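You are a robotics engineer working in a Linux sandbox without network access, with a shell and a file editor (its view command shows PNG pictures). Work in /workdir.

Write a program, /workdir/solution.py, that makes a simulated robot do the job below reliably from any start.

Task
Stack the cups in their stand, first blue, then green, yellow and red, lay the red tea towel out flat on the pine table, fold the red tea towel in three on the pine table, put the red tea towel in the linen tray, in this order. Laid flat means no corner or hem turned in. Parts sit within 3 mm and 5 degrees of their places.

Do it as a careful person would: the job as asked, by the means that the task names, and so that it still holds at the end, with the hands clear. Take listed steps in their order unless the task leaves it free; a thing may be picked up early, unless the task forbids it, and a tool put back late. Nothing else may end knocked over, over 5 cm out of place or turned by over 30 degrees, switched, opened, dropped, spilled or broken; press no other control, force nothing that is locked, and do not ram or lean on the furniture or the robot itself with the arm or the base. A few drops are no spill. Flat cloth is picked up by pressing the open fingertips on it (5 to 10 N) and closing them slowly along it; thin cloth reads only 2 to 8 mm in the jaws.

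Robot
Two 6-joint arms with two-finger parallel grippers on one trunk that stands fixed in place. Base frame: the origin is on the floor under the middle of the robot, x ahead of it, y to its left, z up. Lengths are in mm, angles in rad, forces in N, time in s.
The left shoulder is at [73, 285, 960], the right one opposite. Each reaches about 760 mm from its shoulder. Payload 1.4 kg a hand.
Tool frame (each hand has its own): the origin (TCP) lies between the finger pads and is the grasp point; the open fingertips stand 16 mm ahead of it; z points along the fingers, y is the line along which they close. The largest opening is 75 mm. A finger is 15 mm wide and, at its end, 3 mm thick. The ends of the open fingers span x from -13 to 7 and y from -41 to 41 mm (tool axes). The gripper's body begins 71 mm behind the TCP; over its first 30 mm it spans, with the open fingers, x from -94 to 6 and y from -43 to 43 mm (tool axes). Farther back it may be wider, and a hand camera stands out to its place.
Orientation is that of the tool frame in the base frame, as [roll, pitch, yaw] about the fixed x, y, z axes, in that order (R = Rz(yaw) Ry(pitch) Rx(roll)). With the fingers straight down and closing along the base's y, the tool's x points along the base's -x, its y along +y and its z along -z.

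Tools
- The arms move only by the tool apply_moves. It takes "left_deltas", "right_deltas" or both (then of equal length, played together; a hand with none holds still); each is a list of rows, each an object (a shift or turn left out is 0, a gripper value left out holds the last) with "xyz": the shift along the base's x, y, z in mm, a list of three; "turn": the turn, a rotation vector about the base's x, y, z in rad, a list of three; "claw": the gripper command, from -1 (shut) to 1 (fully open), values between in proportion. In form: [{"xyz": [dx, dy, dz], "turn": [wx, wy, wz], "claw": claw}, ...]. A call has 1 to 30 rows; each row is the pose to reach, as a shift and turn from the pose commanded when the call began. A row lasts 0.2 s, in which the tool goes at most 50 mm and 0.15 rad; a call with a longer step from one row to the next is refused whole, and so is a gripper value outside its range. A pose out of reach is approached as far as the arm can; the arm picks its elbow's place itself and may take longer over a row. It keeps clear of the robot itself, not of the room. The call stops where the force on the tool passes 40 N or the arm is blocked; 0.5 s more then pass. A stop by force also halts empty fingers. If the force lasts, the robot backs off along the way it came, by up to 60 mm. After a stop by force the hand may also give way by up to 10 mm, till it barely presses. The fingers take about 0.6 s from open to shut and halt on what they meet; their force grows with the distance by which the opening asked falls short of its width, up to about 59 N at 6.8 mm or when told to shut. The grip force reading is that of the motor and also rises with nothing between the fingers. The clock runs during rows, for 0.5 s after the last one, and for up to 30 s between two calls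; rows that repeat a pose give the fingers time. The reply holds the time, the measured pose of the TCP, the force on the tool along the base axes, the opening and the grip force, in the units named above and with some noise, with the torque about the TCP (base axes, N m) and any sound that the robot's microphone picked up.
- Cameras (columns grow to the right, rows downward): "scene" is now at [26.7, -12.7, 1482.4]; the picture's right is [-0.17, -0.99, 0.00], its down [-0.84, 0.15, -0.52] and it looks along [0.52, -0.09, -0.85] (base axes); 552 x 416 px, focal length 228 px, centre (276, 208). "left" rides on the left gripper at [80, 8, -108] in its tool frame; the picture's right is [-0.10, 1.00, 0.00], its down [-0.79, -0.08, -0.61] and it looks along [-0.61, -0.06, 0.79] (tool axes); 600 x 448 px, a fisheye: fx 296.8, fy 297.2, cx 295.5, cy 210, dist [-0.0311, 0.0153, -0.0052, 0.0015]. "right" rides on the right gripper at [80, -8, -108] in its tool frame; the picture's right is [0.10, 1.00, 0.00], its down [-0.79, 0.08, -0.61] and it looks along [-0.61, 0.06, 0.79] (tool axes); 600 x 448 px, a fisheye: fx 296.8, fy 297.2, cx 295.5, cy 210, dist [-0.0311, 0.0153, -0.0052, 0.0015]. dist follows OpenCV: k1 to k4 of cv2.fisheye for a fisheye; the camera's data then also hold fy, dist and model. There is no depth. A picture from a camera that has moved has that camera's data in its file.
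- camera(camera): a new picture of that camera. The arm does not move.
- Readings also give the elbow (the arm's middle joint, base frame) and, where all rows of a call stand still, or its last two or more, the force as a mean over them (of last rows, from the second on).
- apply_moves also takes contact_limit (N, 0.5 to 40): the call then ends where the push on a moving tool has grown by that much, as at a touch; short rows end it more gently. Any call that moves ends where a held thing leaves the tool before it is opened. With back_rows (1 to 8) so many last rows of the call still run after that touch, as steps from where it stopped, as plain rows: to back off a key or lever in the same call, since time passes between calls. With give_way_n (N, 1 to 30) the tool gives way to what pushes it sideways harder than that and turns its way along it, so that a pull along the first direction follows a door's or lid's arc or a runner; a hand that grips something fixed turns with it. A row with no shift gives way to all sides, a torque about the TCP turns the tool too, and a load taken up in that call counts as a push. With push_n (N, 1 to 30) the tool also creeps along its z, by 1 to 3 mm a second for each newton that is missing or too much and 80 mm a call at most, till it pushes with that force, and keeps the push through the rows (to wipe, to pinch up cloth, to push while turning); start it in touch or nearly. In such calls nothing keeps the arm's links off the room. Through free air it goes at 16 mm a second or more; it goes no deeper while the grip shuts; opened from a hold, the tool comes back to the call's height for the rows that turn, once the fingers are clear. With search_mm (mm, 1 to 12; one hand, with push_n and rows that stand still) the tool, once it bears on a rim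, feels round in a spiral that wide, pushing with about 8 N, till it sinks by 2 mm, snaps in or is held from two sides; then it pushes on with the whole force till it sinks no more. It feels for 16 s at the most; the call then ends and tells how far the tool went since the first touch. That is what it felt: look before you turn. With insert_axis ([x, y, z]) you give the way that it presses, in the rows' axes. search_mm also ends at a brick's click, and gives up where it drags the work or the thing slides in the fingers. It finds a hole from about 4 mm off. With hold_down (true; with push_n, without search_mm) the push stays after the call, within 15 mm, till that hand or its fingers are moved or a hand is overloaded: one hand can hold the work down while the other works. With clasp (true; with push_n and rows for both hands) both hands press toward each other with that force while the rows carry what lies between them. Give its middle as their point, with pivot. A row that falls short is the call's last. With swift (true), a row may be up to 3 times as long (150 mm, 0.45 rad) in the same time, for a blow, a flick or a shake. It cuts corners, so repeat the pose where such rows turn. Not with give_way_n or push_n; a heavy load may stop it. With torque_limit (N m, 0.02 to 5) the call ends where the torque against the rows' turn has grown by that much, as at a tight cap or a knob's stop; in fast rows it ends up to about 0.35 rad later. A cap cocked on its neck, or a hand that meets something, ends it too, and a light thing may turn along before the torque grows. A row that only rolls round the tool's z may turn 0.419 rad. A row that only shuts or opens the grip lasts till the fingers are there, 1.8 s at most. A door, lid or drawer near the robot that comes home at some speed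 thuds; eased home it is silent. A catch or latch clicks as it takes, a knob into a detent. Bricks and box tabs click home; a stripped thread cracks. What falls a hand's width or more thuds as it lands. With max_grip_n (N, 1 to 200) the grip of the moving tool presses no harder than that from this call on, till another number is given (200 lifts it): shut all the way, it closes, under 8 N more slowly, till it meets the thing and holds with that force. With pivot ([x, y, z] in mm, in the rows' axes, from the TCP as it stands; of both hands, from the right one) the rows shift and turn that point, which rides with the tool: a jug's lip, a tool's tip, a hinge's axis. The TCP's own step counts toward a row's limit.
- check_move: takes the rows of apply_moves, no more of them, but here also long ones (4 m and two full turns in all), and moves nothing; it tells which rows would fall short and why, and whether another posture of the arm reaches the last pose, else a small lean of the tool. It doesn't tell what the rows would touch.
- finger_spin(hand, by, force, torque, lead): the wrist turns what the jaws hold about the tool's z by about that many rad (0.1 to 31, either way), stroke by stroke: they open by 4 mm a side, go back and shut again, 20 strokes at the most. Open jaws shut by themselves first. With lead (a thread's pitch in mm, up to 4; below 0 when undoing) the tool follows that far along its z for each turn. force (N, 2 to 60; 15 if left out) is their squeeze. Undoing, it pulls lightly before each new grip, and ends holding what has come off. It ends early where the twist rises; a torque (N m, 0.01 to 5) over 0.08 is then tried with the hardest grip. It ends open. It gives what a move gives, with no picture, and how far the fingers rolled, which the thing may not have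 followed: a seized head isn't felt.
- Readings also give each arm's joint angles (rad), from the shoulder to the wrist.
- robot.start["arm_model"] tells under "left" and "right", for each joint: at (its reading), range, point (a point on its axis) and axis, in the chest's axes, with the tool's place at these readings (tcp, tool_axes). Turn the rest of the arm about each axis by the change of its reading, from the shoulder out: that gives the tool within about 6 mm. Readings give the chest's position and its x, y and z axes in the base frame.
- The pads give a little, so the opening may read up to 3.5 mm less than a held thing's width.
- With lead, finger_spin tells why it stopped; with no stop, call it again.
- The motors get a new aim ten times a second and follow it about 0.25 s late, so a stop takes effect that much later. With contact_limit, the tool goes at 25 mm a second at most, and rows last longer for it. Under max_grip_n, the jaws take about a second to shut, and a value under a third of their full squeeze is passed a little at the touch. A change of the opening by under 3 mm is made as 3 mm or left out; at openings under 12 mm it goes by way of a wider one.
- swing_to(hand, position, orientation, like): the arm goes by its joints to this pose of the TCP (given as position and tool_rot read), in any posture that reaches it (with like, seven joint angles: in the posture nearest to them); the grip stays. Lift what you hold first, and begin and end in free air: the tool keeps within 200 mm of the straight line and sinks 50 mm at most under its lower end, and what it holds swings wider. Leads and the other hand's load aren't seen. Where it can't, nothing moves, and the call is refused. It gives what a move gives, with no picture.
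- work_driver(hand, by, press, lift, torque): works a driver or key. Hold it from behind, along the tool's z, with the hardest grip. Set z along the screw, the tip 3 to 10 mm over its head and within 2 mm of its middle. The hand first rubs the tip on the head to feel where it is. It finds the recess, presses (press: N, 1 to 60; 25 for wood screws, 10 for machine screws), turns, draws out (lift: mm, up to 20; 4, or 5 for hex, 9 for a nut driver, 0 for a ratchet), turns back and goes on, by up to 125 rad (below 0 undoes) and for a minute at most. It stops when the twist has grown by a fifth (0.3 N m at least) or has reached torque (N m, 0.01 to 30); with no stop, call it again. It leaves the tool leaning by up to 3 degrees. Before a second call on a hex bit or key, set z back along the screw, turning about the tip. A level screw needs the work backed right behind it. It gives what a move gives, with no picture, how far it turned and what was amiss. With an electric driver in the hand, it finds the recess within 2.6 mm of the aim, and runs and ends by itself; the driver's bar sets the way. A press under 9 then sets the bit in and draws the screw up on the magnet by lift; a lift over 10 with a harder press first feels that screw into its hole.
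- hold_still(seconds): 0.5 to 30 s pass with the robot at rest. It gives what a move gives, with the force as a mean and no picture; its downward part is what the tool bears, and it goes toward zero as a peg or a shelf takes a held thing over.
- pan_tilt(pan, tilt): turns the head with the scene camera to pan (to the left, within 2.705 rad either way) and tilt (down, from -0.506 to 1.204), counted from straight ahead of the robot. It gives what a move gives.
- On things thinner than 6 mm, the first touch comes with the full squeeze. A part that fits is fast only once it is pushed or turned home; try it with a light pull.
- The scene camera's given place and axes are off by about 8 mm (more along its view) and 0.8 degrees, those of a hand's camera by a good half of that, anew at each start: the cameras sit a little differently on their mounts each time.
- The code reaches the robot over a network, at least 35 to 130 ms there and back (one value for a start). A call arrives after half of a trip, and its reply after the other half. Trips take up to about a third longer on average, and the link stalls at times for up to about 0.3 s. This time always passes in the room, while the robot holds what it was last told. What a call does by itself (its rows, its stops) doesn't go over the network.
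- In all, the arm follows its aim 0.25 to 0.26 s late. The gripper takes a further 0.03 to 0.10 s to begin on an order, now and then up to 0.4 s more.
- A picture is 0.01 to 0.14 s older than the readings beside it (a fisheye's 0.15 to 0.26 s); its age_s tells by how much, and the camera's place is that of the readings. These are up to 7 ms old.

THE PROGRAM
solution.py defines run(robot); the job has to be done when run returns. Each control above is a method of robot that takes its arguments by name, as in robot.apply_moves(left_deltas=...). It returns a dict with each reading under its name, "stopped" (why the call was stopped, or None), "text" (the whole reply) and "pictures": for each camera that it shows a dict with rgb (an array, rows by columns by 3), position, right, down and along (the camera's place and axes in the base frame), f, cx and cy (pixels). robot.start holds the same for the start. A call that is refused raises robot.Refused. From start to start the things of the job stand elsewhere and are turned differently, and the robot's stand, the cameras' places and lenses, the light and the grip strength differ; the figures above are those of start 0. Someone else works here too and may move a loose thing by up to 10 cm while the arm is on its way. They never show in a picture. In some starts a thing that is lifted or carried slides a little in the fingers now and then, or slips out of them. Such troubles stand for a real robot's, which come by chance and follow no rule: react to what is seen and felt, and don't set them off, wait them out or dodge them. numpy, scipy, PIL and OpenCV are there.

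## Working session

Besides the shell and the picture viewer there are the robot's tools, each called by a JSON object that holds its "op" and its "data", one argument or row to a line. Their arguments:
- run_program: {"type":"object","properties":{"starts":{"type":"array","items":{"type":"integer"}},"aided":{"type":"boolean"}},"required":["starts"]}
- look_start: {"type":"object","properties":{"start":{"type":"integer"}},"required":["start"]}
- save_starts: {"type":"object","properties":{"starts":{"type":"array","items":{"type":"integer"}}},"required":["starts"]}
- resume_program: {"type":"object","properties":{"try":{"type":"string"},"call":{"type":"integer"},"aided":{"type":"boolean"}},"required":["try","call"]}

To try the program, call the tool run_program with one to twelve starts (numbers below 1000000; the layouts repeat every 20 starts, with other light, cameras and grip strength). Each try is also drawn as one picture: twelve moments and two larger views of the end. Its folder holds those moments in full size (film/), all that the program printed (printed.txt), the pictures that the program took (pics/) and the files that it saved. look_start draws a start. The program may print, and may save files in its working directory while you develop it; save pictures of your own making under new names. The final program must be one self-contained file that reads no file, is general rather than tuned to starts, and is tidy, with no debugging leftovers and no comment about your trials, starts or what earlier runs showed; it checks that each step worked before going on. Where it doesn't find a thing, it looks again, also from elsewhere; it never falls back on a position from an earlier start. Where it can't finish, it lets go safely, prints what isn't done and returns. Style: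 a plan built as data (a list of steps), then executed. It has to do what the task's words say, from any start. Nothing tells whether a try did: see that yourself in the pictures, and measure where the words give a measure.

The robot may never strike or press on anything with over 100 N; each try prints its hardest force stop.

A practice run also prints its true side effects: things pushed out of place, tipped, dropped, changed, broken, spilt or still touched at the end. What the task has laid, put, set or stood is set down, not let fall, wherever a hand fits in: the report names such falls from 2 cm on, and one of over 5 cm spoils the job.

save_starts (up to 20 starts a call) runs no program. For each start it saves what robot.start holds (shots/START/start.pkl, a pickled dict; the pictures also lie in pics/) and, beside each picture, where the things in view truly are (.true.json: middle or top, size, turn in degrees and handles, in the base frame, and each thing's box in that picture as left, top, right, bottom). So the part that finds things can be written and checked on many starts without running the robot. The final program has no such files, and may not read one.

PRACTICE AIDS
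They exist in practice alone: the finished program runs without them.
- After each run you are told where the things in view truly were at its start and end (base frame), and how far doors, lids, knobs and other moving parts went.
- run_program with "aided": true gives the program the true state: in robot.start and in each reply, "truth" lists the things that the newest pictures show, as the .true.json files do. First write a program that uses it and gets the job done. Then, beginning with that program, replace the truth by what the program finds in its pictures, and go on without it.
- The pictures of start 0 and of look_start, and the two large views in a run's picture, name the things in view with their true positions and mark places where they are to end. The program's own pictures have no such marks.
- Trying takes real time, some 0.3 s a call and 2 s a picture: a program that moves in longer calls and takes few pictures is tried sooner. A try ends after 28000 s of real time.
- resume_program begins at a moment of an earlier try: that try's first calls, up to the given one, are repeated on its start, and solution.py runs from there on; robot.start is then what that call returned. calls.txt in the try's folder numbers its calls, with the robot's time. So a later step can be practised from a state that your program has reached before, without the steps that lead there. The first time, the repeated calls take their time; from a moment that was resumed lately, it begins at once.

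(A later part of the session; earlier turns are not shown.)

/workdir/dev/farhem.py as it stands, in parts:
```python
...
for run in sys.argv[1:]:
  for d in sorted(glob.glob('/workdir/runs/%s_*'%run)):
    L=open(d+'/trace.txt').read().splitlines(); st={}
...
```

{"op": "run_program", "data": {
  "starts": [220,221,223,224,225,226,228,232,233,235,238,239]
}}

```text
start 220: the program ran to its end; ended at 745 s after 353 calls; force stops 0; side effects: none; picture: runs/052_start220/film.png
truly, at the start (base frame, mm): wire cup stand middle [656.0, -486.0, 815.0], turned 39.0 degrees; stacking cup middle [338.0, -213.0, 763.0], turned 86.0 degrees; stacking cup middle [354.0, -429.0, 771.0], turned -179.0 degrees; stacking cup middle [563.0, -304.0, 763.0], turned -60.0 degrees; stacking cup middle [481.0, -477.0, 771.0], turned -153.0 degrees; red tea towel middle [451.0, -102.0, 758.0], its own corners [[479.0, -13.0, 745.0], [389.0, -133.0, 741.0], [410.0, -197.0, 757.0], [550.0, -56.0, 742.0]], 22% lying open; pine table top [515.0, -120.0, 740.0], turned -90.0 degrees; linen tray top [480.0, 245.0, 746.0], turned -90.0 degrees; draining board middle [420.0, -491.0, 744.0], turned -99.0 degrees; linen tray middle [480.0, 245.0, 757.0], turned -90.0 degrees
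truly, at the end (base frame, mm): wire cup stand middle [658.0, -487.0, 815.0], turned 39.0 degrees; stacking cup middle [652.0, -480.0, 769.0], turned 129.0 degrees; stacking cup middle [653.0, -481.0, 808.0], turned 131.0 degrees; stacking cup middle [653.0, -481.0, 847.0], turned 128.0 degrees; stacking cup middle [653.0, -482.0, 886.0], turned 136.0 degrees; red tea towel middle [485.0, 234.0, 751.0], its own corners [[628.0, 169.0, 762.0], [647.0, 286.0, 750.0], [413.0, 315.0, 747.0], [336.0, 167.0, 757.0]], 36% lying open; pine table top [515.0, -120.0, 740.0], turned -90.0 degrees; linen tray top [480.0, 245.0, 746.0], turned -90.0 degrees; door lever middle [189.0, 672.0, 1021.0], turned to -0.0 degrees (shut 0.0, open 40.0); draining board middle [420.0, -491.0, 744.0], turned -99.0 degrees; linen tray middle [480.0, 245.0, 757.0], turned -90.0 degrees; door middle [-100.0, 672.0, 999.0], turned to 0.0 degrees (shut 0.0, open 100.0)
truly, parts that move: door lever turns from 0 (shut) to 40 (open) degrees: -0 at the start, -0 to -0 on the way, -0 at the end; door turns from 0 (shut) to 100 (open) degrees: 0 at the start, 0 to 0 on the way, 0 at the end
The job is done.

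start 221: the program ran to its end; ended at 1507 s after 631 calls; force stops 0; side effects: none; picture: runs/052_start221/film.png
truly, at the start (base frame, mm): wire cup stand middle [585.0, -292.0, 815.0], turned -85.0 degrees; stacking cup middle [560.0, -541.0, 763.0], turned 75.0 degrees; stacking cup middle [360.0, -438.0, 771.0], turned -97.0 degrees; stacking cup middle [348.0, -219.0, 763.0], turned -78.0 degrees; stacking cup middle [417.0, -575.0, 771.0], turned -61.0 degrees; red tea towel middle [453.0, -111.0, 760.0], its own corners [[510.0, -26.0, 741.0], [384.0, -110.0, 742.0], [388.0, -172.0, 771.0], [549.0, -112.0, 743.0]], 19% lying open; pine table top [515.0, -120.0, 740.0], turned -90.0 degrees; linen tray top [480.0, 245.0, 746.0], turned -90.0 degrees; draining board middle [399.0, -489.0, 744.0], turned -97.0 degrees; linen tray middle [480.0, 245.0, 757.0], turned -90.0 degrees
truly, at the end (base frame, mm): wire cup stand middle [585.0, -292.0, 815.0], turned -85.0 degrees; stacking cup middle [576.0, -291.0, 769.0], turned 175.0 degrees; stacking cup middle [576.0, -292.0, 808.0], turned -175.0 degrees; stacking cup middle [575.0, -292.0, 847.0], turned -178.0 degrees; stacking cup middle [574.0, -291.0, 886.0], turned -178.0 degrees; red tea towel middle [474.0, 238.0, 751.0], its own corners [[359.0, 318.0, 750.0], [331.0, 167.0, 747.0], [615.0, 178.0, 760.0], [617.0, 294.0, 762.0]], 34% lying open; pine table top [515.0, -120.0, 740.0], turned -90.0 degrees; linen tray top [480.0, 245.0, 746.0], turned -90.0 degrees; draining board middle [399.0, -489.0, 744.0], turned -97.0 degrees; linen tray middle [480.0, 245.0, 757.0], turned -90.0 degrees; door middle [-100.0, 672.0, 999.0], turned to 0.0 degrees (shut 0.0, open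 100.0)
truly, parts that move: door lever turns from 0 (shut) to 40 (open) degrees: -0 at the start, -0 to -0 on the way, -0 at the end; door turns from 0 (shut) to 100 (open) degrees: 0 at the start, 0 to 0 on the way, 0 at the end
Trying again: the left hand has no room to pinch
Trying again: the left hand has no room to pinch
The job is done.

start 223: the program ran to its end; ended at 1691 s after 797 calls; force stops 0; side effects: none; picture: runs/052_start223/film.png
truly, at the start (base frame, mm): wire cup stand middle [585.0, -213.0, 815.0], turned 6.0 degrees; stacking cup middle [626.0, -438.0, 763.0], turned 98.0 degrees; stacking cup middle [317.0, -261.0, 771.0], turned 91.0 degrees; stacking cup middle [393.0, -275.0, 771.0], turned 79.0 degrees; stacking cup middle [342.0, -465.0, 766.0], turned -150.0 degrees; red tea towel middle [465.0, 46.0, 759.0], its own corners [[496.0, 134.0, 742.0], [419.0, 9.0, 741.0], [422.0, -50.0, 750.0], [565.0, 83.0, 741.0]], 21% lying open; pine table top [515.0, 30.0, 740.0], turned -90.0 degrees; linen tray top [480.0, 395.0, 746.0], turned -90.0 degrees; draining board middle [385.0, -348.0, 744.0], turned -93.0 degrees
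truly, at the end (base frame, mm): wire cup stand middle [576.0, -217.0, 815.0], turned 9.0 degrees; stacking cup middle [568.0, -219.0, 769.0], turned -172.0 degrees; stacking cup middle [567.0, -219.0, 808.0], turned -171.0 degrees; stacking cup middle [568.0, -221.0, 847.0], turned -159.0 degrees; stacking cup middle [568.0, -221.0, 886.0], turned -162.0 degrees; red tea towel middle [489.0, 395.0, 754.0], its own corners [[634.0, 347.0, 748.0], [590.0, 441.0, 750.0], [351.0, 464.0, 747.0], [362.0, 309.0, 748.0]], 32% lying open; pine table top [515.0, 30.0, 740.0], turned -90.0 degrees; linen tray top [480.0, 395.0, 746.0], turned -90.0 degrees; draining board middle [385.0, -348.0, 744.0], turned -93.0 degrees; linen tray middle [480.0, 395.0, 757.0], turned -90.0 degrees
truly, parts that move: door lever turns from 0 (shut) to 40 (open) degrees: -0 at the start, -0 to -0 on the way, -0 at the end
Trying again: the fingers missed the green cup
Trying again: the cup does not go into the stand
Trying again: the right hand was stopped on its way
Trying again: the cup does not go into the stand
Trying again: the hands were stopped on their way
The job is done.

start 224: the program ran to its end; ended at 2007 s after 856 calls; force stops 0; side effects: none; picture: runs/052_start224/film.png
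truly, at the start (base frame, mm): wire cup stand middle [653.0, -339.0, 815.0], turned 175.0 degrees; stacking cup middle [337.0, -196.0, 763.0], turned 143.0 degrees; stacking cup middle [446.0, -375.0, 771.0], turned 102.0 degrees; stacking cup middle [488.0, -266.0, 766.0], turned 36.0 degrees; stacking cup middle [353.0, -466.0, 771.0], turned -88.0 degrees; red tea towel middle [476.0, -12.0, 760.0], its own corners [[496.0, 87.0, 741.0], [420.0, -32.0, 741.0], [436.0, -106.0, 757.0], [564.0, 36.0, 741.0]], 20% lying open; pine table top [514.0, -20.0, 740.0], turned -90.0 degrees; linen tray top [480.0, 345.0, 746.0], turned -90.0 degrees; draining board middle [388.0, -377.0, 744.0], turned -91.0 degrees; linen tray middle [480.0, 345.0, 757.0], turned -90.0 degrees
truly, at the end (base frame, mm): wire cup stand middle [651.0, -338.0, 815.0], turned 176.0 degrees; stacking cup middle [642.0, -337.0, 769.0], turned 175.0 degrees; stacking cup middle [642.0, -338.0, 808.0], turned 177.0 degrees; stacking cup middle [642.0, -338.0, 847.0], turned 176.0 degrees; stacking cup middle [642.0, -338.0, 886.0], turned 176.0 degrees; red tea towel middle [469.0, 347.0, 751.0], its own corners [[617.0, 417.0, 749.0], [619.0, 293.0, 757.0], [328.0, 268.0, 748.0], [342.0, 384.0, 748.0]], 34% lying open; pine table top [514.0, -20.0, 740.0], turned -90.0 degrees; linen tray top [480.0, 345.0, 746.0], turned -90.0 degrees; draining board middle [388.0, -377.0, 744.0], turned -91.0 degrees; linen tray middle [480.0, 345.0, 757.0], turned -90.0 degrees
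truly, parts that move: door lever turns from 0 (shut) to 40 (open) degrees: -0 at the start, -0 to -0 on the way, -0 at the end
Trying again: the left hand cannot reach [768. 162. 752.]
The job is done.

start 225: the program ran to its end; ended at 715 s after 317 calls; force stops 0; side effects: none; picture: runs/052_start225/film.png
truly, at the start (base frame, mm): wire cup stand middle [583.0, -280.0, 815.0], turned -154.0 degrees; stacking cup middle [470.0, -340.0, 763.0], turned 113.0 degrees; stacking cup middle [522.0, -453.0, 763.0], turned 26.0 degrees; stacking cup middle [347.0, -243.0, 771.0], turned -148.0 degrees; stacking cup middle [355.0, -410.0, 771.0], turned 168.0 degrees; red tea towel middle [482.0, -101.0, 759.0], its own corners [[526.0, -6.0, 745.0], [411.0, -110.0, 742.0], [418.0, -186.0, 750.0], [580.0, -92.0, 741.0]], 24% lying open; pine table top [464.0, -70.0, 740.0], turned -90.0 degrees; linen tray top [430.0, 295.0, 746.0], turned -90.0 degrees; draining board middle [358.0, -326.0, 744.0], turned -98.0 degrees; linen tray middle [430.0, 295.0, 757.0], turned -90.0 degrees
truly, at the end (base frame, mm): wire cup stand middle [582.0, -280.0, 815.0], turned -153.0 degrees; stacking cup middle [573.0, -285.0, 769.0], turned -153.0 degrees; stacking cup middle [575.0, -284.0, 808.0], turned -153.0 degrees; stacking cup middle [574.0, -285.0, 847.0], turned -153.0 degrees; stacking cup middle [573.0, -285.0, 886.0], turned -153.0 degrees; red tea towel middle [440.0, 298.0, 751.0], its own corners [[597.0, 248.0, 762.0], [527.0, 354.0, 747.0], [292.0, 372.0, 747.0], [307.0, 212.0, 757.0]], 34% lying open; pine table top [464.0, -70.0, 740.0], turned -90.0 degrees; linen tray top [430.0, 295.0, 746.0], turned -90.0 degrees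; draining board middle [358.0, -326.0, 744.0], turned -98.0 degrees; linen tray middle [430.0, 295.0, 757.0], turned -90.0 degrees
truly, parts that move: door lever turns from 0 (shut) to 40 (open) degrees: -0 at the start, -0 to -0 on the way, -0 at the end
The job is done.

start 226: the program ran to its end; ended at 1824 s after 763 calls; force stops 1, the hardest at 40 N; side effects: none; picture: runs/052_start226/film.png
truly, at the start (base frame, mm): wire cup stand middle [649.0, -268.0, 815.0], turned 66.0 degrees; stacking cup middle [502.0, -448.0, 769.0], turned -170.0 degrees; stacking cup middle [476.0, -196.0, 763.0], turned -94.0 degrees; stacking cup middle [365.0, -250.0, 763.0], turned 12.0 degrees; stacking cup middle [327.0, -461.0, 771.0], turned -47.0 degrees; red tea towel middle [455.0, 44.0, 759.0], its own corners [[442.0, 134.0, 741.0], [408.0, -15.0, 741.0], [466.0, -57.0, 771.0], [538.0, 122.0, 741.0]], 23% lying open; pine table top [514.0, -20.0, 740.0], turned -90.0 degrees; linen tray top [480.0, 345.0, 746.0], turned -90.0 degrees; draining board middle [394.0, -392.0, 744.0], turned -84.0 degrees; linen tray middle [480.0, 345.0, 757.0], turned -90.0 degrees
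truly, at the end (base frame, mm): wire cup stand middle [649.0, -269.0, 815.0], turned 66.0 degrees; stacking cup middle [641.0, -265.0, 769.0], turned 156.0 degrees; stacking cup middle [640.0, -264.0, 808.0], turned 156.0 degrees; stacking cup middle [639.0, -263.0, 847.0], turned 157.0 degrees; stacking cup middle [640.0, -263.0, 886.0], turned 157.0 degrees; red tea towel middle [483.0, 348.0, 751.0], its own corners [[346.0, 272.0, 757.0], [335.0, 415.0, 756.0], [629.0, 430.0, 748.0], [614.0, 291.0, 762.0]], 35% lying open; pine table top [514.0, -20.0, 740.0], turned -90.0 degrees; linen tray top [480.0, 345.0, 746.0], turned -90.0 degrees; draining board middle [394.0, -392.0, 744.0], turned -84.0 degrees; linen tray middle [480.0, 345.0, 757.0], turned -90.0 degrees
truly, parts that move: door lever turns from 0 (shut) to 40 (open) degrees: -0 at the start, -0 to -0 on the way, -0 at the end
Trying again: the red cup has slipped in the fingers
Trying again: the hands were stopped on their way
Trying again: the towel is not where it was
Trying again: the hands were stopped on their way
Trying again: the hands were stopped on their way
Trying again: the hands were stopped on their way
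Trying again: the hands were stopped on their way
The job is done.

start 228: the program ran to its end; ended at 1490 s after 658 calls; force stops 0; side effects: none; picture: runs/052_start228/film.png
truly, at the start (base frame, mm): wire cup stand middle [548.0, -327.0, 815.0], turned 0.0 degrees; stacking cup middle [508.0, -496.0, 771.0], turned 162.0 degrees; stacking cup middle [363.0, -233.0, 763.0], turned 93.0 degrees; stacking cup middle [406.0, -425.0, 771.0], turned 160.0 degrees; stacking cup middle [392.0, -532.0, 771.0], turned 76.0 degrees; red tea towel middle [476.0, -110.0, 760.0], its own corners [[513.0, -17.0, 741.0], [416.0, -124.0, 741.0], [418.0, -182.0, 761.0], [569.0, -102.0, 742.0]], 19% lying open; pine table top [515.0, -120.0, 740.0], turned -90.0 degrees; linen tray top [480.0, 245.0, 746.0], turned -90.0 degrees; draining board middle [467.0, -494.0, 744.0], turned -100.0 degrees; linen tray middle [480.0, 245.0, 757.0], turned -90.0 degrees
truly, at the end (base frame, mm): wire cup stand middle [549.0, -326.0, 815.0], turned -2.0 degrees; stacking cup middle [539.0, -326.0, 769.0], turned 178.0 degrees; stacking cup middle [540.0, -328.0, 808.0], turned 180.0 degrees; stacking cup middle [540.0, -327.0, 847.0], turned 179.0 degrees; stacking cup middle [539.0, -327.0, 886.0], turned 179.0 degrees; red tea towel middle [460.0, 245.0, 752.0], its own corners [[606.0, 180.0, 762.0], [597.0, 282.0, 748.0], [314.0, 316.0, 747.0], [327.0, 181.0, 778.0]], 32% lying open; pine table top [515.0, -120.0, 740.0], turned -90.0 degrees; linen tray top [480.0, 252.0, 746.0], turned -89.0 degrees; draining board middle [467.0, -494.0, 744.0], turned -100.0 degrees; linen tray middle [480.0, 252.0, 757.0], turned -89.0 degrees; door middle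 [-100.0, 672.0, 999.0], turned to 0.0 degrees (shut 0.0, open 100.0)
truly, parts that move: door lever turns from 0 (shut) to 40 (open) degrees: -0 at the start, -0 to -0 on the way, -0 at the end; door turns from 0 (shut) to 100 (open) degrees: 0 at the start, 0 to 0 on the way, 0 at the end
Trying again: the red cup is not where it was
Trying again: the right hand cannot reach [ 771. -232.  751.]
The job is done.

start 232: the program ran to its end; ended at 709 s after 322 calls; force stops 0; side effects: none; picture: runs/052_start232/film.png
truly, at the start (base frame, mm): wire cup stand middle [591.0, -405.0, 815.0], turned -130.0 degrees; stacking cup middle [394.0, -457.0, 771.0], turned 178.0 degrees; stacking cup middle [433.0, -556.0, 763.0], turned -59.0 degrees; stacking cup middle [471.0, -247.0, 763.0], turned -6.0 degrees; stacking cup middle [268.0, -424.0, 771.0], turned -37.0 degrees; red tea towel middle [499.0, -63.0, 760.0], its own corners [[489.0, 31.0, 746.0], [443.0, -110.0, 742.0], [501.0, -166.0, 755.0], [566.0, -4.0, 741.0]], 22% lying open; pine table top [464.0, -70.0, 740.0], turned -90.0 degrees; linen tray top [430.0, 295.0, 746.0], turned -90.0 degrees; draining board middle [344.0, -424.0, 744.0], turned -90.0 degrees; linen tray middle [430.0, 295.0, 757.0], turned -90.0 degrees
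truly, at the end (base frame, mm): wire cup stand middle [594.0, -406.0, 815.0], turned -130.0 degrees; stacking cup middle [587.0, -399.0, 769.0], turned 140.0 degrees; stacking cup middle [588.0, -398.0, 808.0], turned 140.0 degrees; stacking cup middle [588.0, -397.0, 847.0], turned 140.0 degrees; stacking cup middle [588.0, -399.0, 886.0], turned 141.0 degrees; red tea towel middle [431.0, 286.0, 752.0], its own corners [[573.0, 227.0, 759.0], [590.0, 346.0, 748.0], [299.0, 362.0, 755.0], [289.0, 227.0, 756.0]], 33% lying open; pine table top [464.0, -70.0, 740.0], turned -90.0 degrees; linen tray top [430.0, 295.0, 746.0], turned -90.0 degrees; draining board middle [344.0, -424.0, 744.0], turned -90.0 degrees; linen tray middle [430.0, 295.0, 757.0], turned -90.0 degrees
truly, parts that move: door lever turns from 0 (shut) to 40 (open) degrees: -0 at the start, -0 to -0 on the way, -0 at the end
The job is done.

start 233: the program ran to its end; ended at 985 s after 433 calls; force stops 0; side effects: none; picture: runs/052_start233/film.png
truly, at the start (base frame, mm): wire cup stand middle [613.0, -238.0, 815.0], turned 66.0 degrees; stacking cup middle [478.0, -339.0, 771.0], turned -104.0 degrees; stacking cup middle [368.0, -303.0, 771.0], turned 18.0 degrees; stacking cup middle [442.0, -195.0, 763.0], turned 138.0 degrees; stacking cup middle [388.0, -487.0, 767.0], turned -165.0 degrees; red tea towel middle [517.0, 10.0, 759.0], its own corners [[528.0, 118.0, 741.0], [457.0, -12.0, 742.0], [483.0, -83.0, 755.0], [610.0, 30.0, 741.0]], 20% lying open; linen tray top [530.0, 345.0, 746.0], turned -90.0 degrees; draining board middle [445.0, -375.0, 744.0], turned -90.0 degrees
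truly, at the end (base frame, mm): wire cup stand middle [612.0, -237.0, 815.0], turned 65.0 degrees; stacking cup middle [605.0, -233.0, 769.0], turned 155.0 degrees; stacking cup middle [605.0, -232.0, 808.0], turned 155.0 degrees; stacking cup middle [603.0, -231.0, 847.0], turned 155.0 degrees; stacking cup middle [603.0, -231.0, 886.0], turned 154.0 degrees; red tea towel middle [547.0, 337.0, 750.0], its own corners [[685.0, 252.0, 756.0], [690.0, 421.0, 749.0], [423.0, 425.0, 750.0], [406.0, 275.0, 752.0]], 36% lying open; pine table top [564.0, -20.0, 740.0], turned -90.0 degrees; linen tray top [530.0, 345.0, 746.0], turned -90.0 degrees; draining board middle [445.0, -375.0, 744.0], turned -90.0 degrees; linen tray middle [530.0, 345.0, 757.0], turned -90.0 degrees; door middle [-50.0, 772.0, 999.0], turned to 0.0 degrees (shut 0.0, open 100.0)
truly, parts that move: door lever turns from 0 (shut) to 40 (open) degrees: -0 at the start, -0 to -0 on the way, -0 at the end; door turns from 0 (shut) to 100 (open) degrees: 0 at the start, 0 to 0 on the way, 0 at the end
Trying again: there is no room to wipe
Trying again: the right hand has no room to pinch
Trying again: there is no room to wipe
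Trying again: there is no room to wipe
Trying again: the right hand has no room to pinch
Trying again: there is no room to wipe
Trying again: there is no room to wipe
Trying again: there is no room to wipe
Trying again: there is no room to wipe
The job is done.

start 235: the program ran to its end; ended at 672 s after 314 calls; force stops 0; side effects: none; picture: runs/052_start235/film.png
truly, at the start (base frame, mm): wire cup stand middle [598.0, -401.0, 815.0], turned 129.0 degrees; stacking cup middle [402.0, -449.0, 771.0], turned -156.0 degrees; stacking cup middle [271.0, -555.0, 766.0], turned -144.0 degrees; stacking cup middle [466.0, -239.0, 763.0], turned 6.0 degrees; stacking cup middle [329.0, -239.0, 763.0], turned -136.0 degrees; red tea towel middle [452.0, -44.0, 760.0], its own corners [[437.0, 51.0, 741.0], [412.0, -95.0, 741.0], [447.0, -139.0, 749.0], [540.0, 33.0, 741.0]], 22% lying open; pine table top [464.0, -70.0, 740.0], turned -90.0 degrees; linen tray top [430.0, 295.0, 746.0], turned -90.0 degrees; draining board middle [350.0, -433.0, 744.0], turned -89.0 degrees; linen tray middle [430.0, 295.0, 757.0], turned -90.0 degrees
truly, at the end (base frame, mm): wire cup stand middle [600.0, -396.0, 815.0], turned 131.0 degrees; stacking cup middle [593.0, -403.0, 769.0], turned -139.0 degrees; stacking cup middle [594.0, -404.0, 808.0], turned -139.0 degrees; stacking cup middle [594.0, -404.0, 847.0], turned -141.0 degrees; stacking cup middle [593.0, -404.0, 886.0], turned -145.0 degrees; red tea towel middle [425.0, 291.0, 752.0], its own corners [[571.0, 230.0, 765.0], [569.0, 367.0, 748.0], [302.0, 364.0, 752.0], [287.0, 221.0, 761.0]], 33% lying open; pine table top [464.0, -70.0, 740.0], turned -90.0 degrees; linen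 tray top [430.0, 295.0, 746.0], turned -90.0 degrees; draining board middle [350.0, -433.0, 744.0], turned -89.0 degrees; linen tray middle [430.0, 295.0, 757.0], turned -90.0 degrees
truly, parts that move: door lever turns from 0 (shut) to 40 (open) degrees: -0 at the start, -0 to -0 on the way, -0 at the end
The job is done.

start 238: the program ran to its end; ended at 763 s after 352 calls; force stops 0; side effects: none; picture: runs/052_start238/film.png
truly, at the start (base frame, mm): wire cup stand middle [599.0, -246.0, 815.0], turned 163.0 degrees; stacking cup middle [555.0, -403.0, 763.0], turned -74.0 degrees; stacking cup middle [249.0, -382.0, 771.0], turned -127.0 degrees; stacking cup middle [373.0, -229.0, 763.0], turned 4.0 degrees; stacking cup middle [283.0, -478.0, 771.0], turned 11.0 degrees; red tea towel middle [433.0, -30.0, 759.0], its own corners [[479.0, 64.0, 741.0], [374.0, -32.0, 741.0], [375.0, -111.0, 763.0], [532.0, -13.0, 741.0]], 19% lying open; pine table top [464.0, -70.0, 740.0], turned -90.0 degrees; linen tray top [430.0, 295.0, 746.0], turned -90.0 degrees; draining board middle [331.0, -432.0, 744.0], turned -91.0 degrees; linen tray middle [430.0, 295.0, 757.0], turned -90.0 degrees
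truly, at the end (base frame, mm): wire cup stand middle [599.0, -246.0, 815.0], turned 161.0 degrees; stacking cup middle [589.0, -242.0, 769.0], turned 160.0 degrees; stacking cup middle [589.0, -243.0, 808.0], turned 163.0 degrees; stacking cup middle [590.0, -243.0, 847.0], turned 161.0 degrees; stacking cup middle [589.0, -242.0, 886.0], turned 163.0 degrees; red tea towel middle [438.0, 291.0, 751.0], its own corners [[568.0, 202.0, 753.0], [580.0, 386.0, 747.0], [365.0, 379.0, 747.0], [289.0, 217.0, 752.0]], 38% lying open; pine table top [464.0, -70.0, 740.0], turned -90.0 degrees; linen tray top [430.0, 295.0, 746.0], turned -90.0 degrees; draining board middle [331.0, -432.0, 744.0], turned -91.0 degrees; linen tray middle [430.0, 295.0, 757.0], turned -90.0 degrees
truly, parts that move: door lever turns from 0 (shut) to 40 (open) degrees: -0 at the start, -0 to -0 on the way, -0 at the end
Trying again: the yellow cup is not where it was
The job is done.

start 239: the program ran to its end; ended at 2873 s after 1162 calls; force stops 0; side effects: none; picture: runs/052_start239/film.png
truly, at the start (base frame, mm): wire cup stand middle [723.0, -147.0, 815.0], turned -68.0 degrees; stacking cup middle [439.0, -391.0, 766.0], turned -61.0 degrees; stacking cup middle [372.0, -240.0, 771.0], turned -7.0 degrees; stacking cup middle [465.0, -195.0, 771.0], turned 91.0 degrees; stacking cup middle [333.0, -349.0, 767.0], turned 117.0 degrees; red tea towel middle [563.0, -15.0, 760.0], its own corners [[623.0, 65.0, 741.0], [501.0, -11.0, 741.0], [490.0, -76.0, 756.0], [671.0, -4.0, 741.0]], 23% lying open; pine table top [565.0, 30.0, 740.0], turned -90.0 degrees; linen tray top [530.0, 395.0, 746.0], turned -90.0 degrees; draining board middle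 [440.0, -273.0, 744.0], turned -91.0 degrees
truly, at the end (base frame, mm): wire cup stand middle [721.0, -148.0, 815.0], turned -67.0 degrees; stacking cup middle [712.0, -152.0, 769.0], turned -157.0 degrees; stacking cup middle [713.0, -153.0, 808.0], turned -157.0 degrees; stacking cup middle [713.0, -153.0, 847.0], turned -157.0 degrees; stacking cup middle [712.0, -154.0, 886.0], turned -156.0 degrees; red tea towel middle [532.0, 399.0, 752.0], its own corners [[668.0, 358.0, 781.0], [682.0, 438.0, 757.0], [403.0, 481.0, 747.0], [392.0, 327.0, 752.0]], 34% lying open; pine table top [565.0, 30.0, 740.0], turned -90.0 degrees; linen tray top [530.0, 398.0, 746.0], turned -89.0 degrees; draining board middle [440.0, -273.0, 744.0], turned -91.0 degrees; linen tray middle [530.0, 398.0, 757.0], turned -89.0 degrees
truly, parts that move: door lever turns from 0 (shut) to 40 (open) degrees: -0 at the start, -0 to -0 on the way, -0 at the end
Trying again: the cup does not go into the stand
Trying again: there is no room to wipe
Trying again: there is no room to wipe
Trying again: there is no room to wipe
Trying again: the towel is not where it was
The job is done.
```

```bash
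cd /workdir; ls runs/052_start220 runs/052_start220/film; ls runs/052_start220/pics | tail -40; tail -75 runs/052_start220/calls.txt | cut -c1-60 | paste - - -; cat runs/052_start220/pics/$(ls runs/052_start220/pics | grep scene.json | tail -1)
```

```text
runs/052_start220:
calls.txt
film
film.png
pics
printed.txt
solution.py

runs/052_start220/film:
00_0s.png
01_67s.png
02_113s.png
03_155s.png
04_223s.png
05_317s.png
06_452s.png
07_513s.png
08_600s.png
09_651s.png
10_707s.png
11_745s.png
323_scene.json
323_scene.png
325_left.json
325_left.png
332_left.json
332_left.png
339_scene.json
339_scene.png
340_scene.json
340_scene.png
343_left.json
343_left.png
344_right.json
344_right.png
351_left.json
351_left.png
352_right.json
352_right.png
354_left.json
354_left.png
355_right.json
355_right.png
357_left.json
357_left.png
358_right.json
358_right.png
365_scene.json
365_scene.png
366_scene.json
366_scene.png
368_left.json
368_left.png
375_scene.json
375_scene.png
382_scene.json
382_scene.png
383_scene.json
383_scene.png
391_scene.json
391_scene.png
279 605.2 s apply_moves	280 606.9 s apply_moves	281 608.3 s apply_moves
282 609.7 s apply_moves	283 611.8 s apply_moves	284 613.6 s apply_moves
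285 617.8 s apply_moves	286 617.8 s camera	287 623.5 s apply_moves
288 623.6 s camera	289 625.8 s apply_moves	290 627.3 s apply_moves
291 628.7 s apply_moves	292 630.5 s apply_moves	293 632.8 s apply_moves
294 635.7 s apply_moves	295 635.8 s camera	296 637.8 s apply_moves
297 639.3 s apply_moves	298 640.9 s apply_moves	299 642.6 s apply_moves
300 645.0 s apply_moves	301 650.2 s apply_moves	302 650.3 s camera
303 651.2 s camera	304 658.8 s apply_moves	305 660.2 s apply_moves
306 660.2 s camera	307 660.3 s camera	308 661.5 s apply_moves
309 663.1 s apply_moves	310 664.5 s apply_moves	311 666.2 s apply_moves
312 667.6 s apply_moves	313 671.8 s apply_moves	314 671.9 s camera
315 672.1 s camera	316 673.8 s apply_moves	317 673.8 s camera
318 673.9 s camera	319 676.4 s apply_moves	320 676.4 s camera
321 676.5 s camera	322 678.3 s apply_moves	323 679.5 s apply_moves
324 681.3 s apply_moves	325 688.0 s apply_moves	326 689.4 s apply_moves
327 689.5 s camera	328 690.5 s camera	329 695.4 s apply_moves
330 695.5 s camera	331 696.7 s apply_moves	332 698.3 s apply_moves
333 699.6 s apply_moves	334 701.8 s apply_moves	335 703.2 s apply_moves
336 706.8 s apply_moves	337 706.9 s camera	338 714.1 s apply_moves
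339 720.1 s apply_moves	340 721.5 s apply_moves	341 722.8 s apply_moves
342 724.6 s apply_moves	343 729.3 s apply_moves	344 729.3 s camera
345 730.3 s camera	346 734.3 s apply_moves	347 735.5 s apply_moves
348 736.8 s apply_moves	349 738.2 s apply_moves	350 740.0 s apply_moves
351 741.8 s apply_moves	352 745.0 s apply_moves	353 745.1 s camera
{"position": [27.8, 0.1, 1482.4], "right": [0.0007, -1.0, 0.0], "down": [-0.8525, -0.0006, -0.5227], "along": [0.5227, 0.0004, -0.8525], "f": 231.6, "cx": 276.0, "cy": 208.0, "age_s": 0.115}
```

View /workdir/runs/052_start239/film.png

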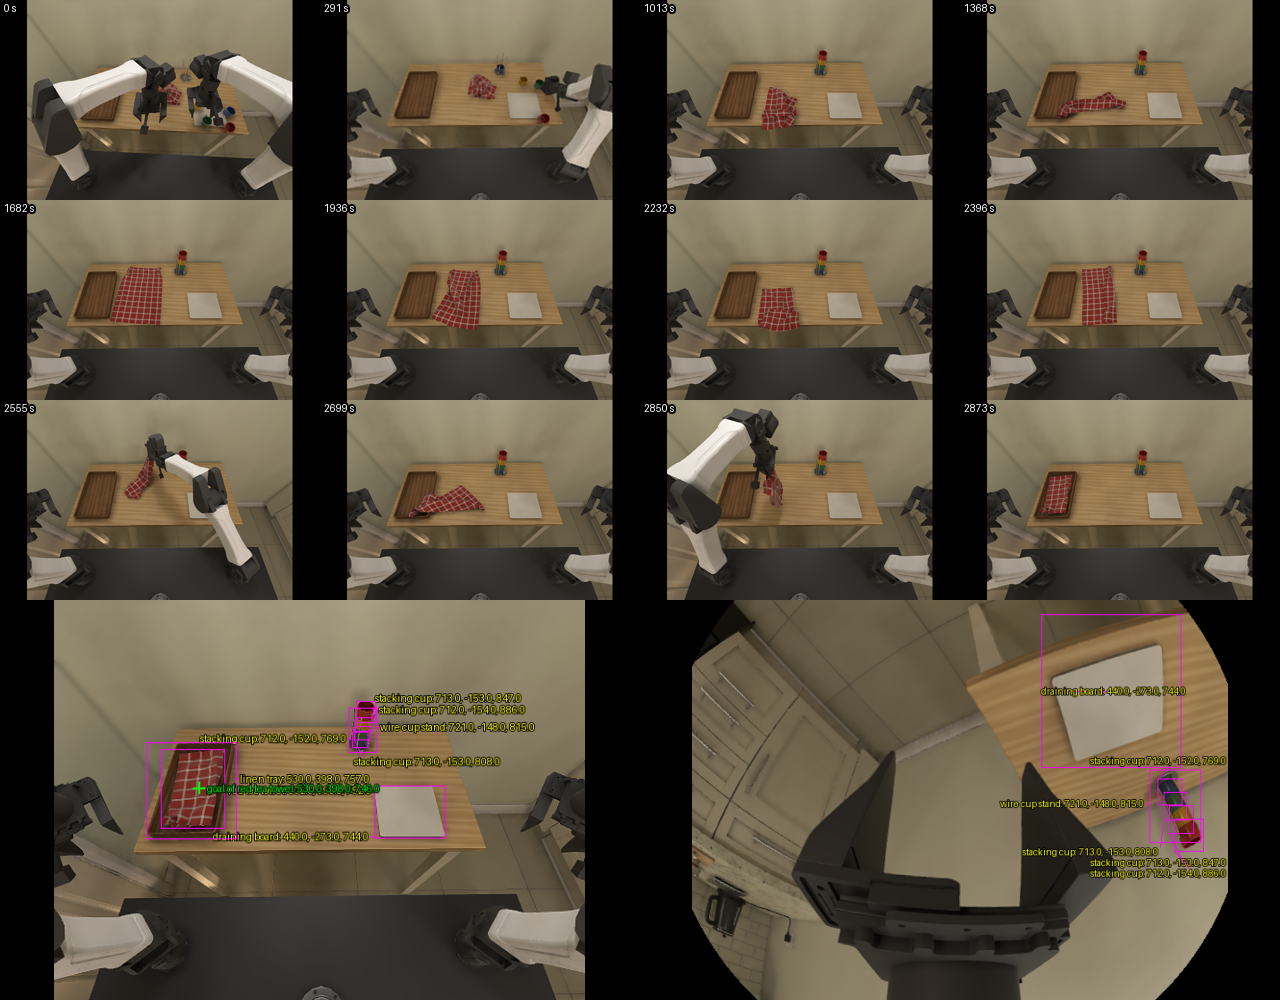

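```bash
cd /workdir; cat > dev/verify.py <<'EOF'
# verify.py RUN kind(flat|fold|tray) [starts]: plan views from the pictures of clean runs
import sys,glob,json,re,os,cv2,numpy as np
run,kind=sys.argv[1:3]; only=sys.argv[3:]
def plan(path,c,hx,hy,z,s):
    J=json.load(open(path[:-3]+'json')); im=cv2.imread(path)
    xs=np.arange(c[0]+hx,c[0]-hx,-1/s); ys=np.arange(c[1]+hy,c[1]-hy,-1/s)
    g=np.dstack([*np.meshgrid(xs,ys,indexing='ij'),np.full((len(xs),len(ys)),z)])-J['position']
    d=g@J['along']; u=J['cx']+J['f']*(g@J['right'])/d; v=J['cy']+J['f']*(g@J['down'])/d
    return cv2.remap(im,u.astype(np.float32),v.astype(np.float32),cv2.INTER_CUBIC)
def centre(path):
    im=plan(path,(520,180),330,380,742.,0.5).astype(float); r=(im[...,2]-im[...,1])/(im.sum(2)+30)>0.17
    r=cv2.morphologyEx(r.astype(np.uint8),cv2.MORPH_CLOSE,np.ones((11,11),np.uint8)); r=cv2.morphologyEx(r,cv2.MORPH_OPEN,np.ones((15,15),np.uint8))
    n,l,st,ce=cv2.connectedComponentsWithStats(r); k=1+st[1:,4].argmax()
    return 850-2*ce[k][1],560-2*ce[k][0]
ims=[]
for d in sorted(glob.glob('/workdir/runs/%s_*'%run)):
    if only and d[-3:] not in only: continue
    P=sorted(glob.glob(d+'/pics/*.png'),key=lambda p:int(os.path.basename(p).split('_')[0])); seq=''.join(os.path.basename(p).split('_')[1][0] for p in P)
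    m=list(re.finditer(r's(lr){4,7}s',seq))[-1]
    p={'flat':P[m.start()],'fold':P[m.end()-1],'tray':P[-1]}[kind]
    hx,hy,z,s={'flat':(255,190,742.,1.0),'fold':(120,190,748.,1.0),'tray':(200,125,754.,1.05)}[kind]
    im=plan(p,centre(p),hx,hy,z,s); im=np.clip(im*(200/np.percentile(im,97)),0,255).astype(np.uint8)
    cv2.putText(im,d[-3:]+' '+os.path.basename(p)[:-10],(3,14),0,0.5,(255,255,0),1); ims.append(im)
cols=6 if kind=='tray' else 4
h=min(i.shape[0] for i in ims); w=min(i.shape[1] for i in ims); ims=[i[:h,:w] for i in ims]
while len(ims)%cols: ims.append(0*ims[0])
cv2.imwrite('/workdir/view/%s.png'%kind,np.vstack([np.hstack(ims[i:i+cols]) for i in range(0,len(ims),cols)]))
EOF
for k in flat fold tray; do python3 dev/verify.py 052 $k; done
```

```text
(no output)
```

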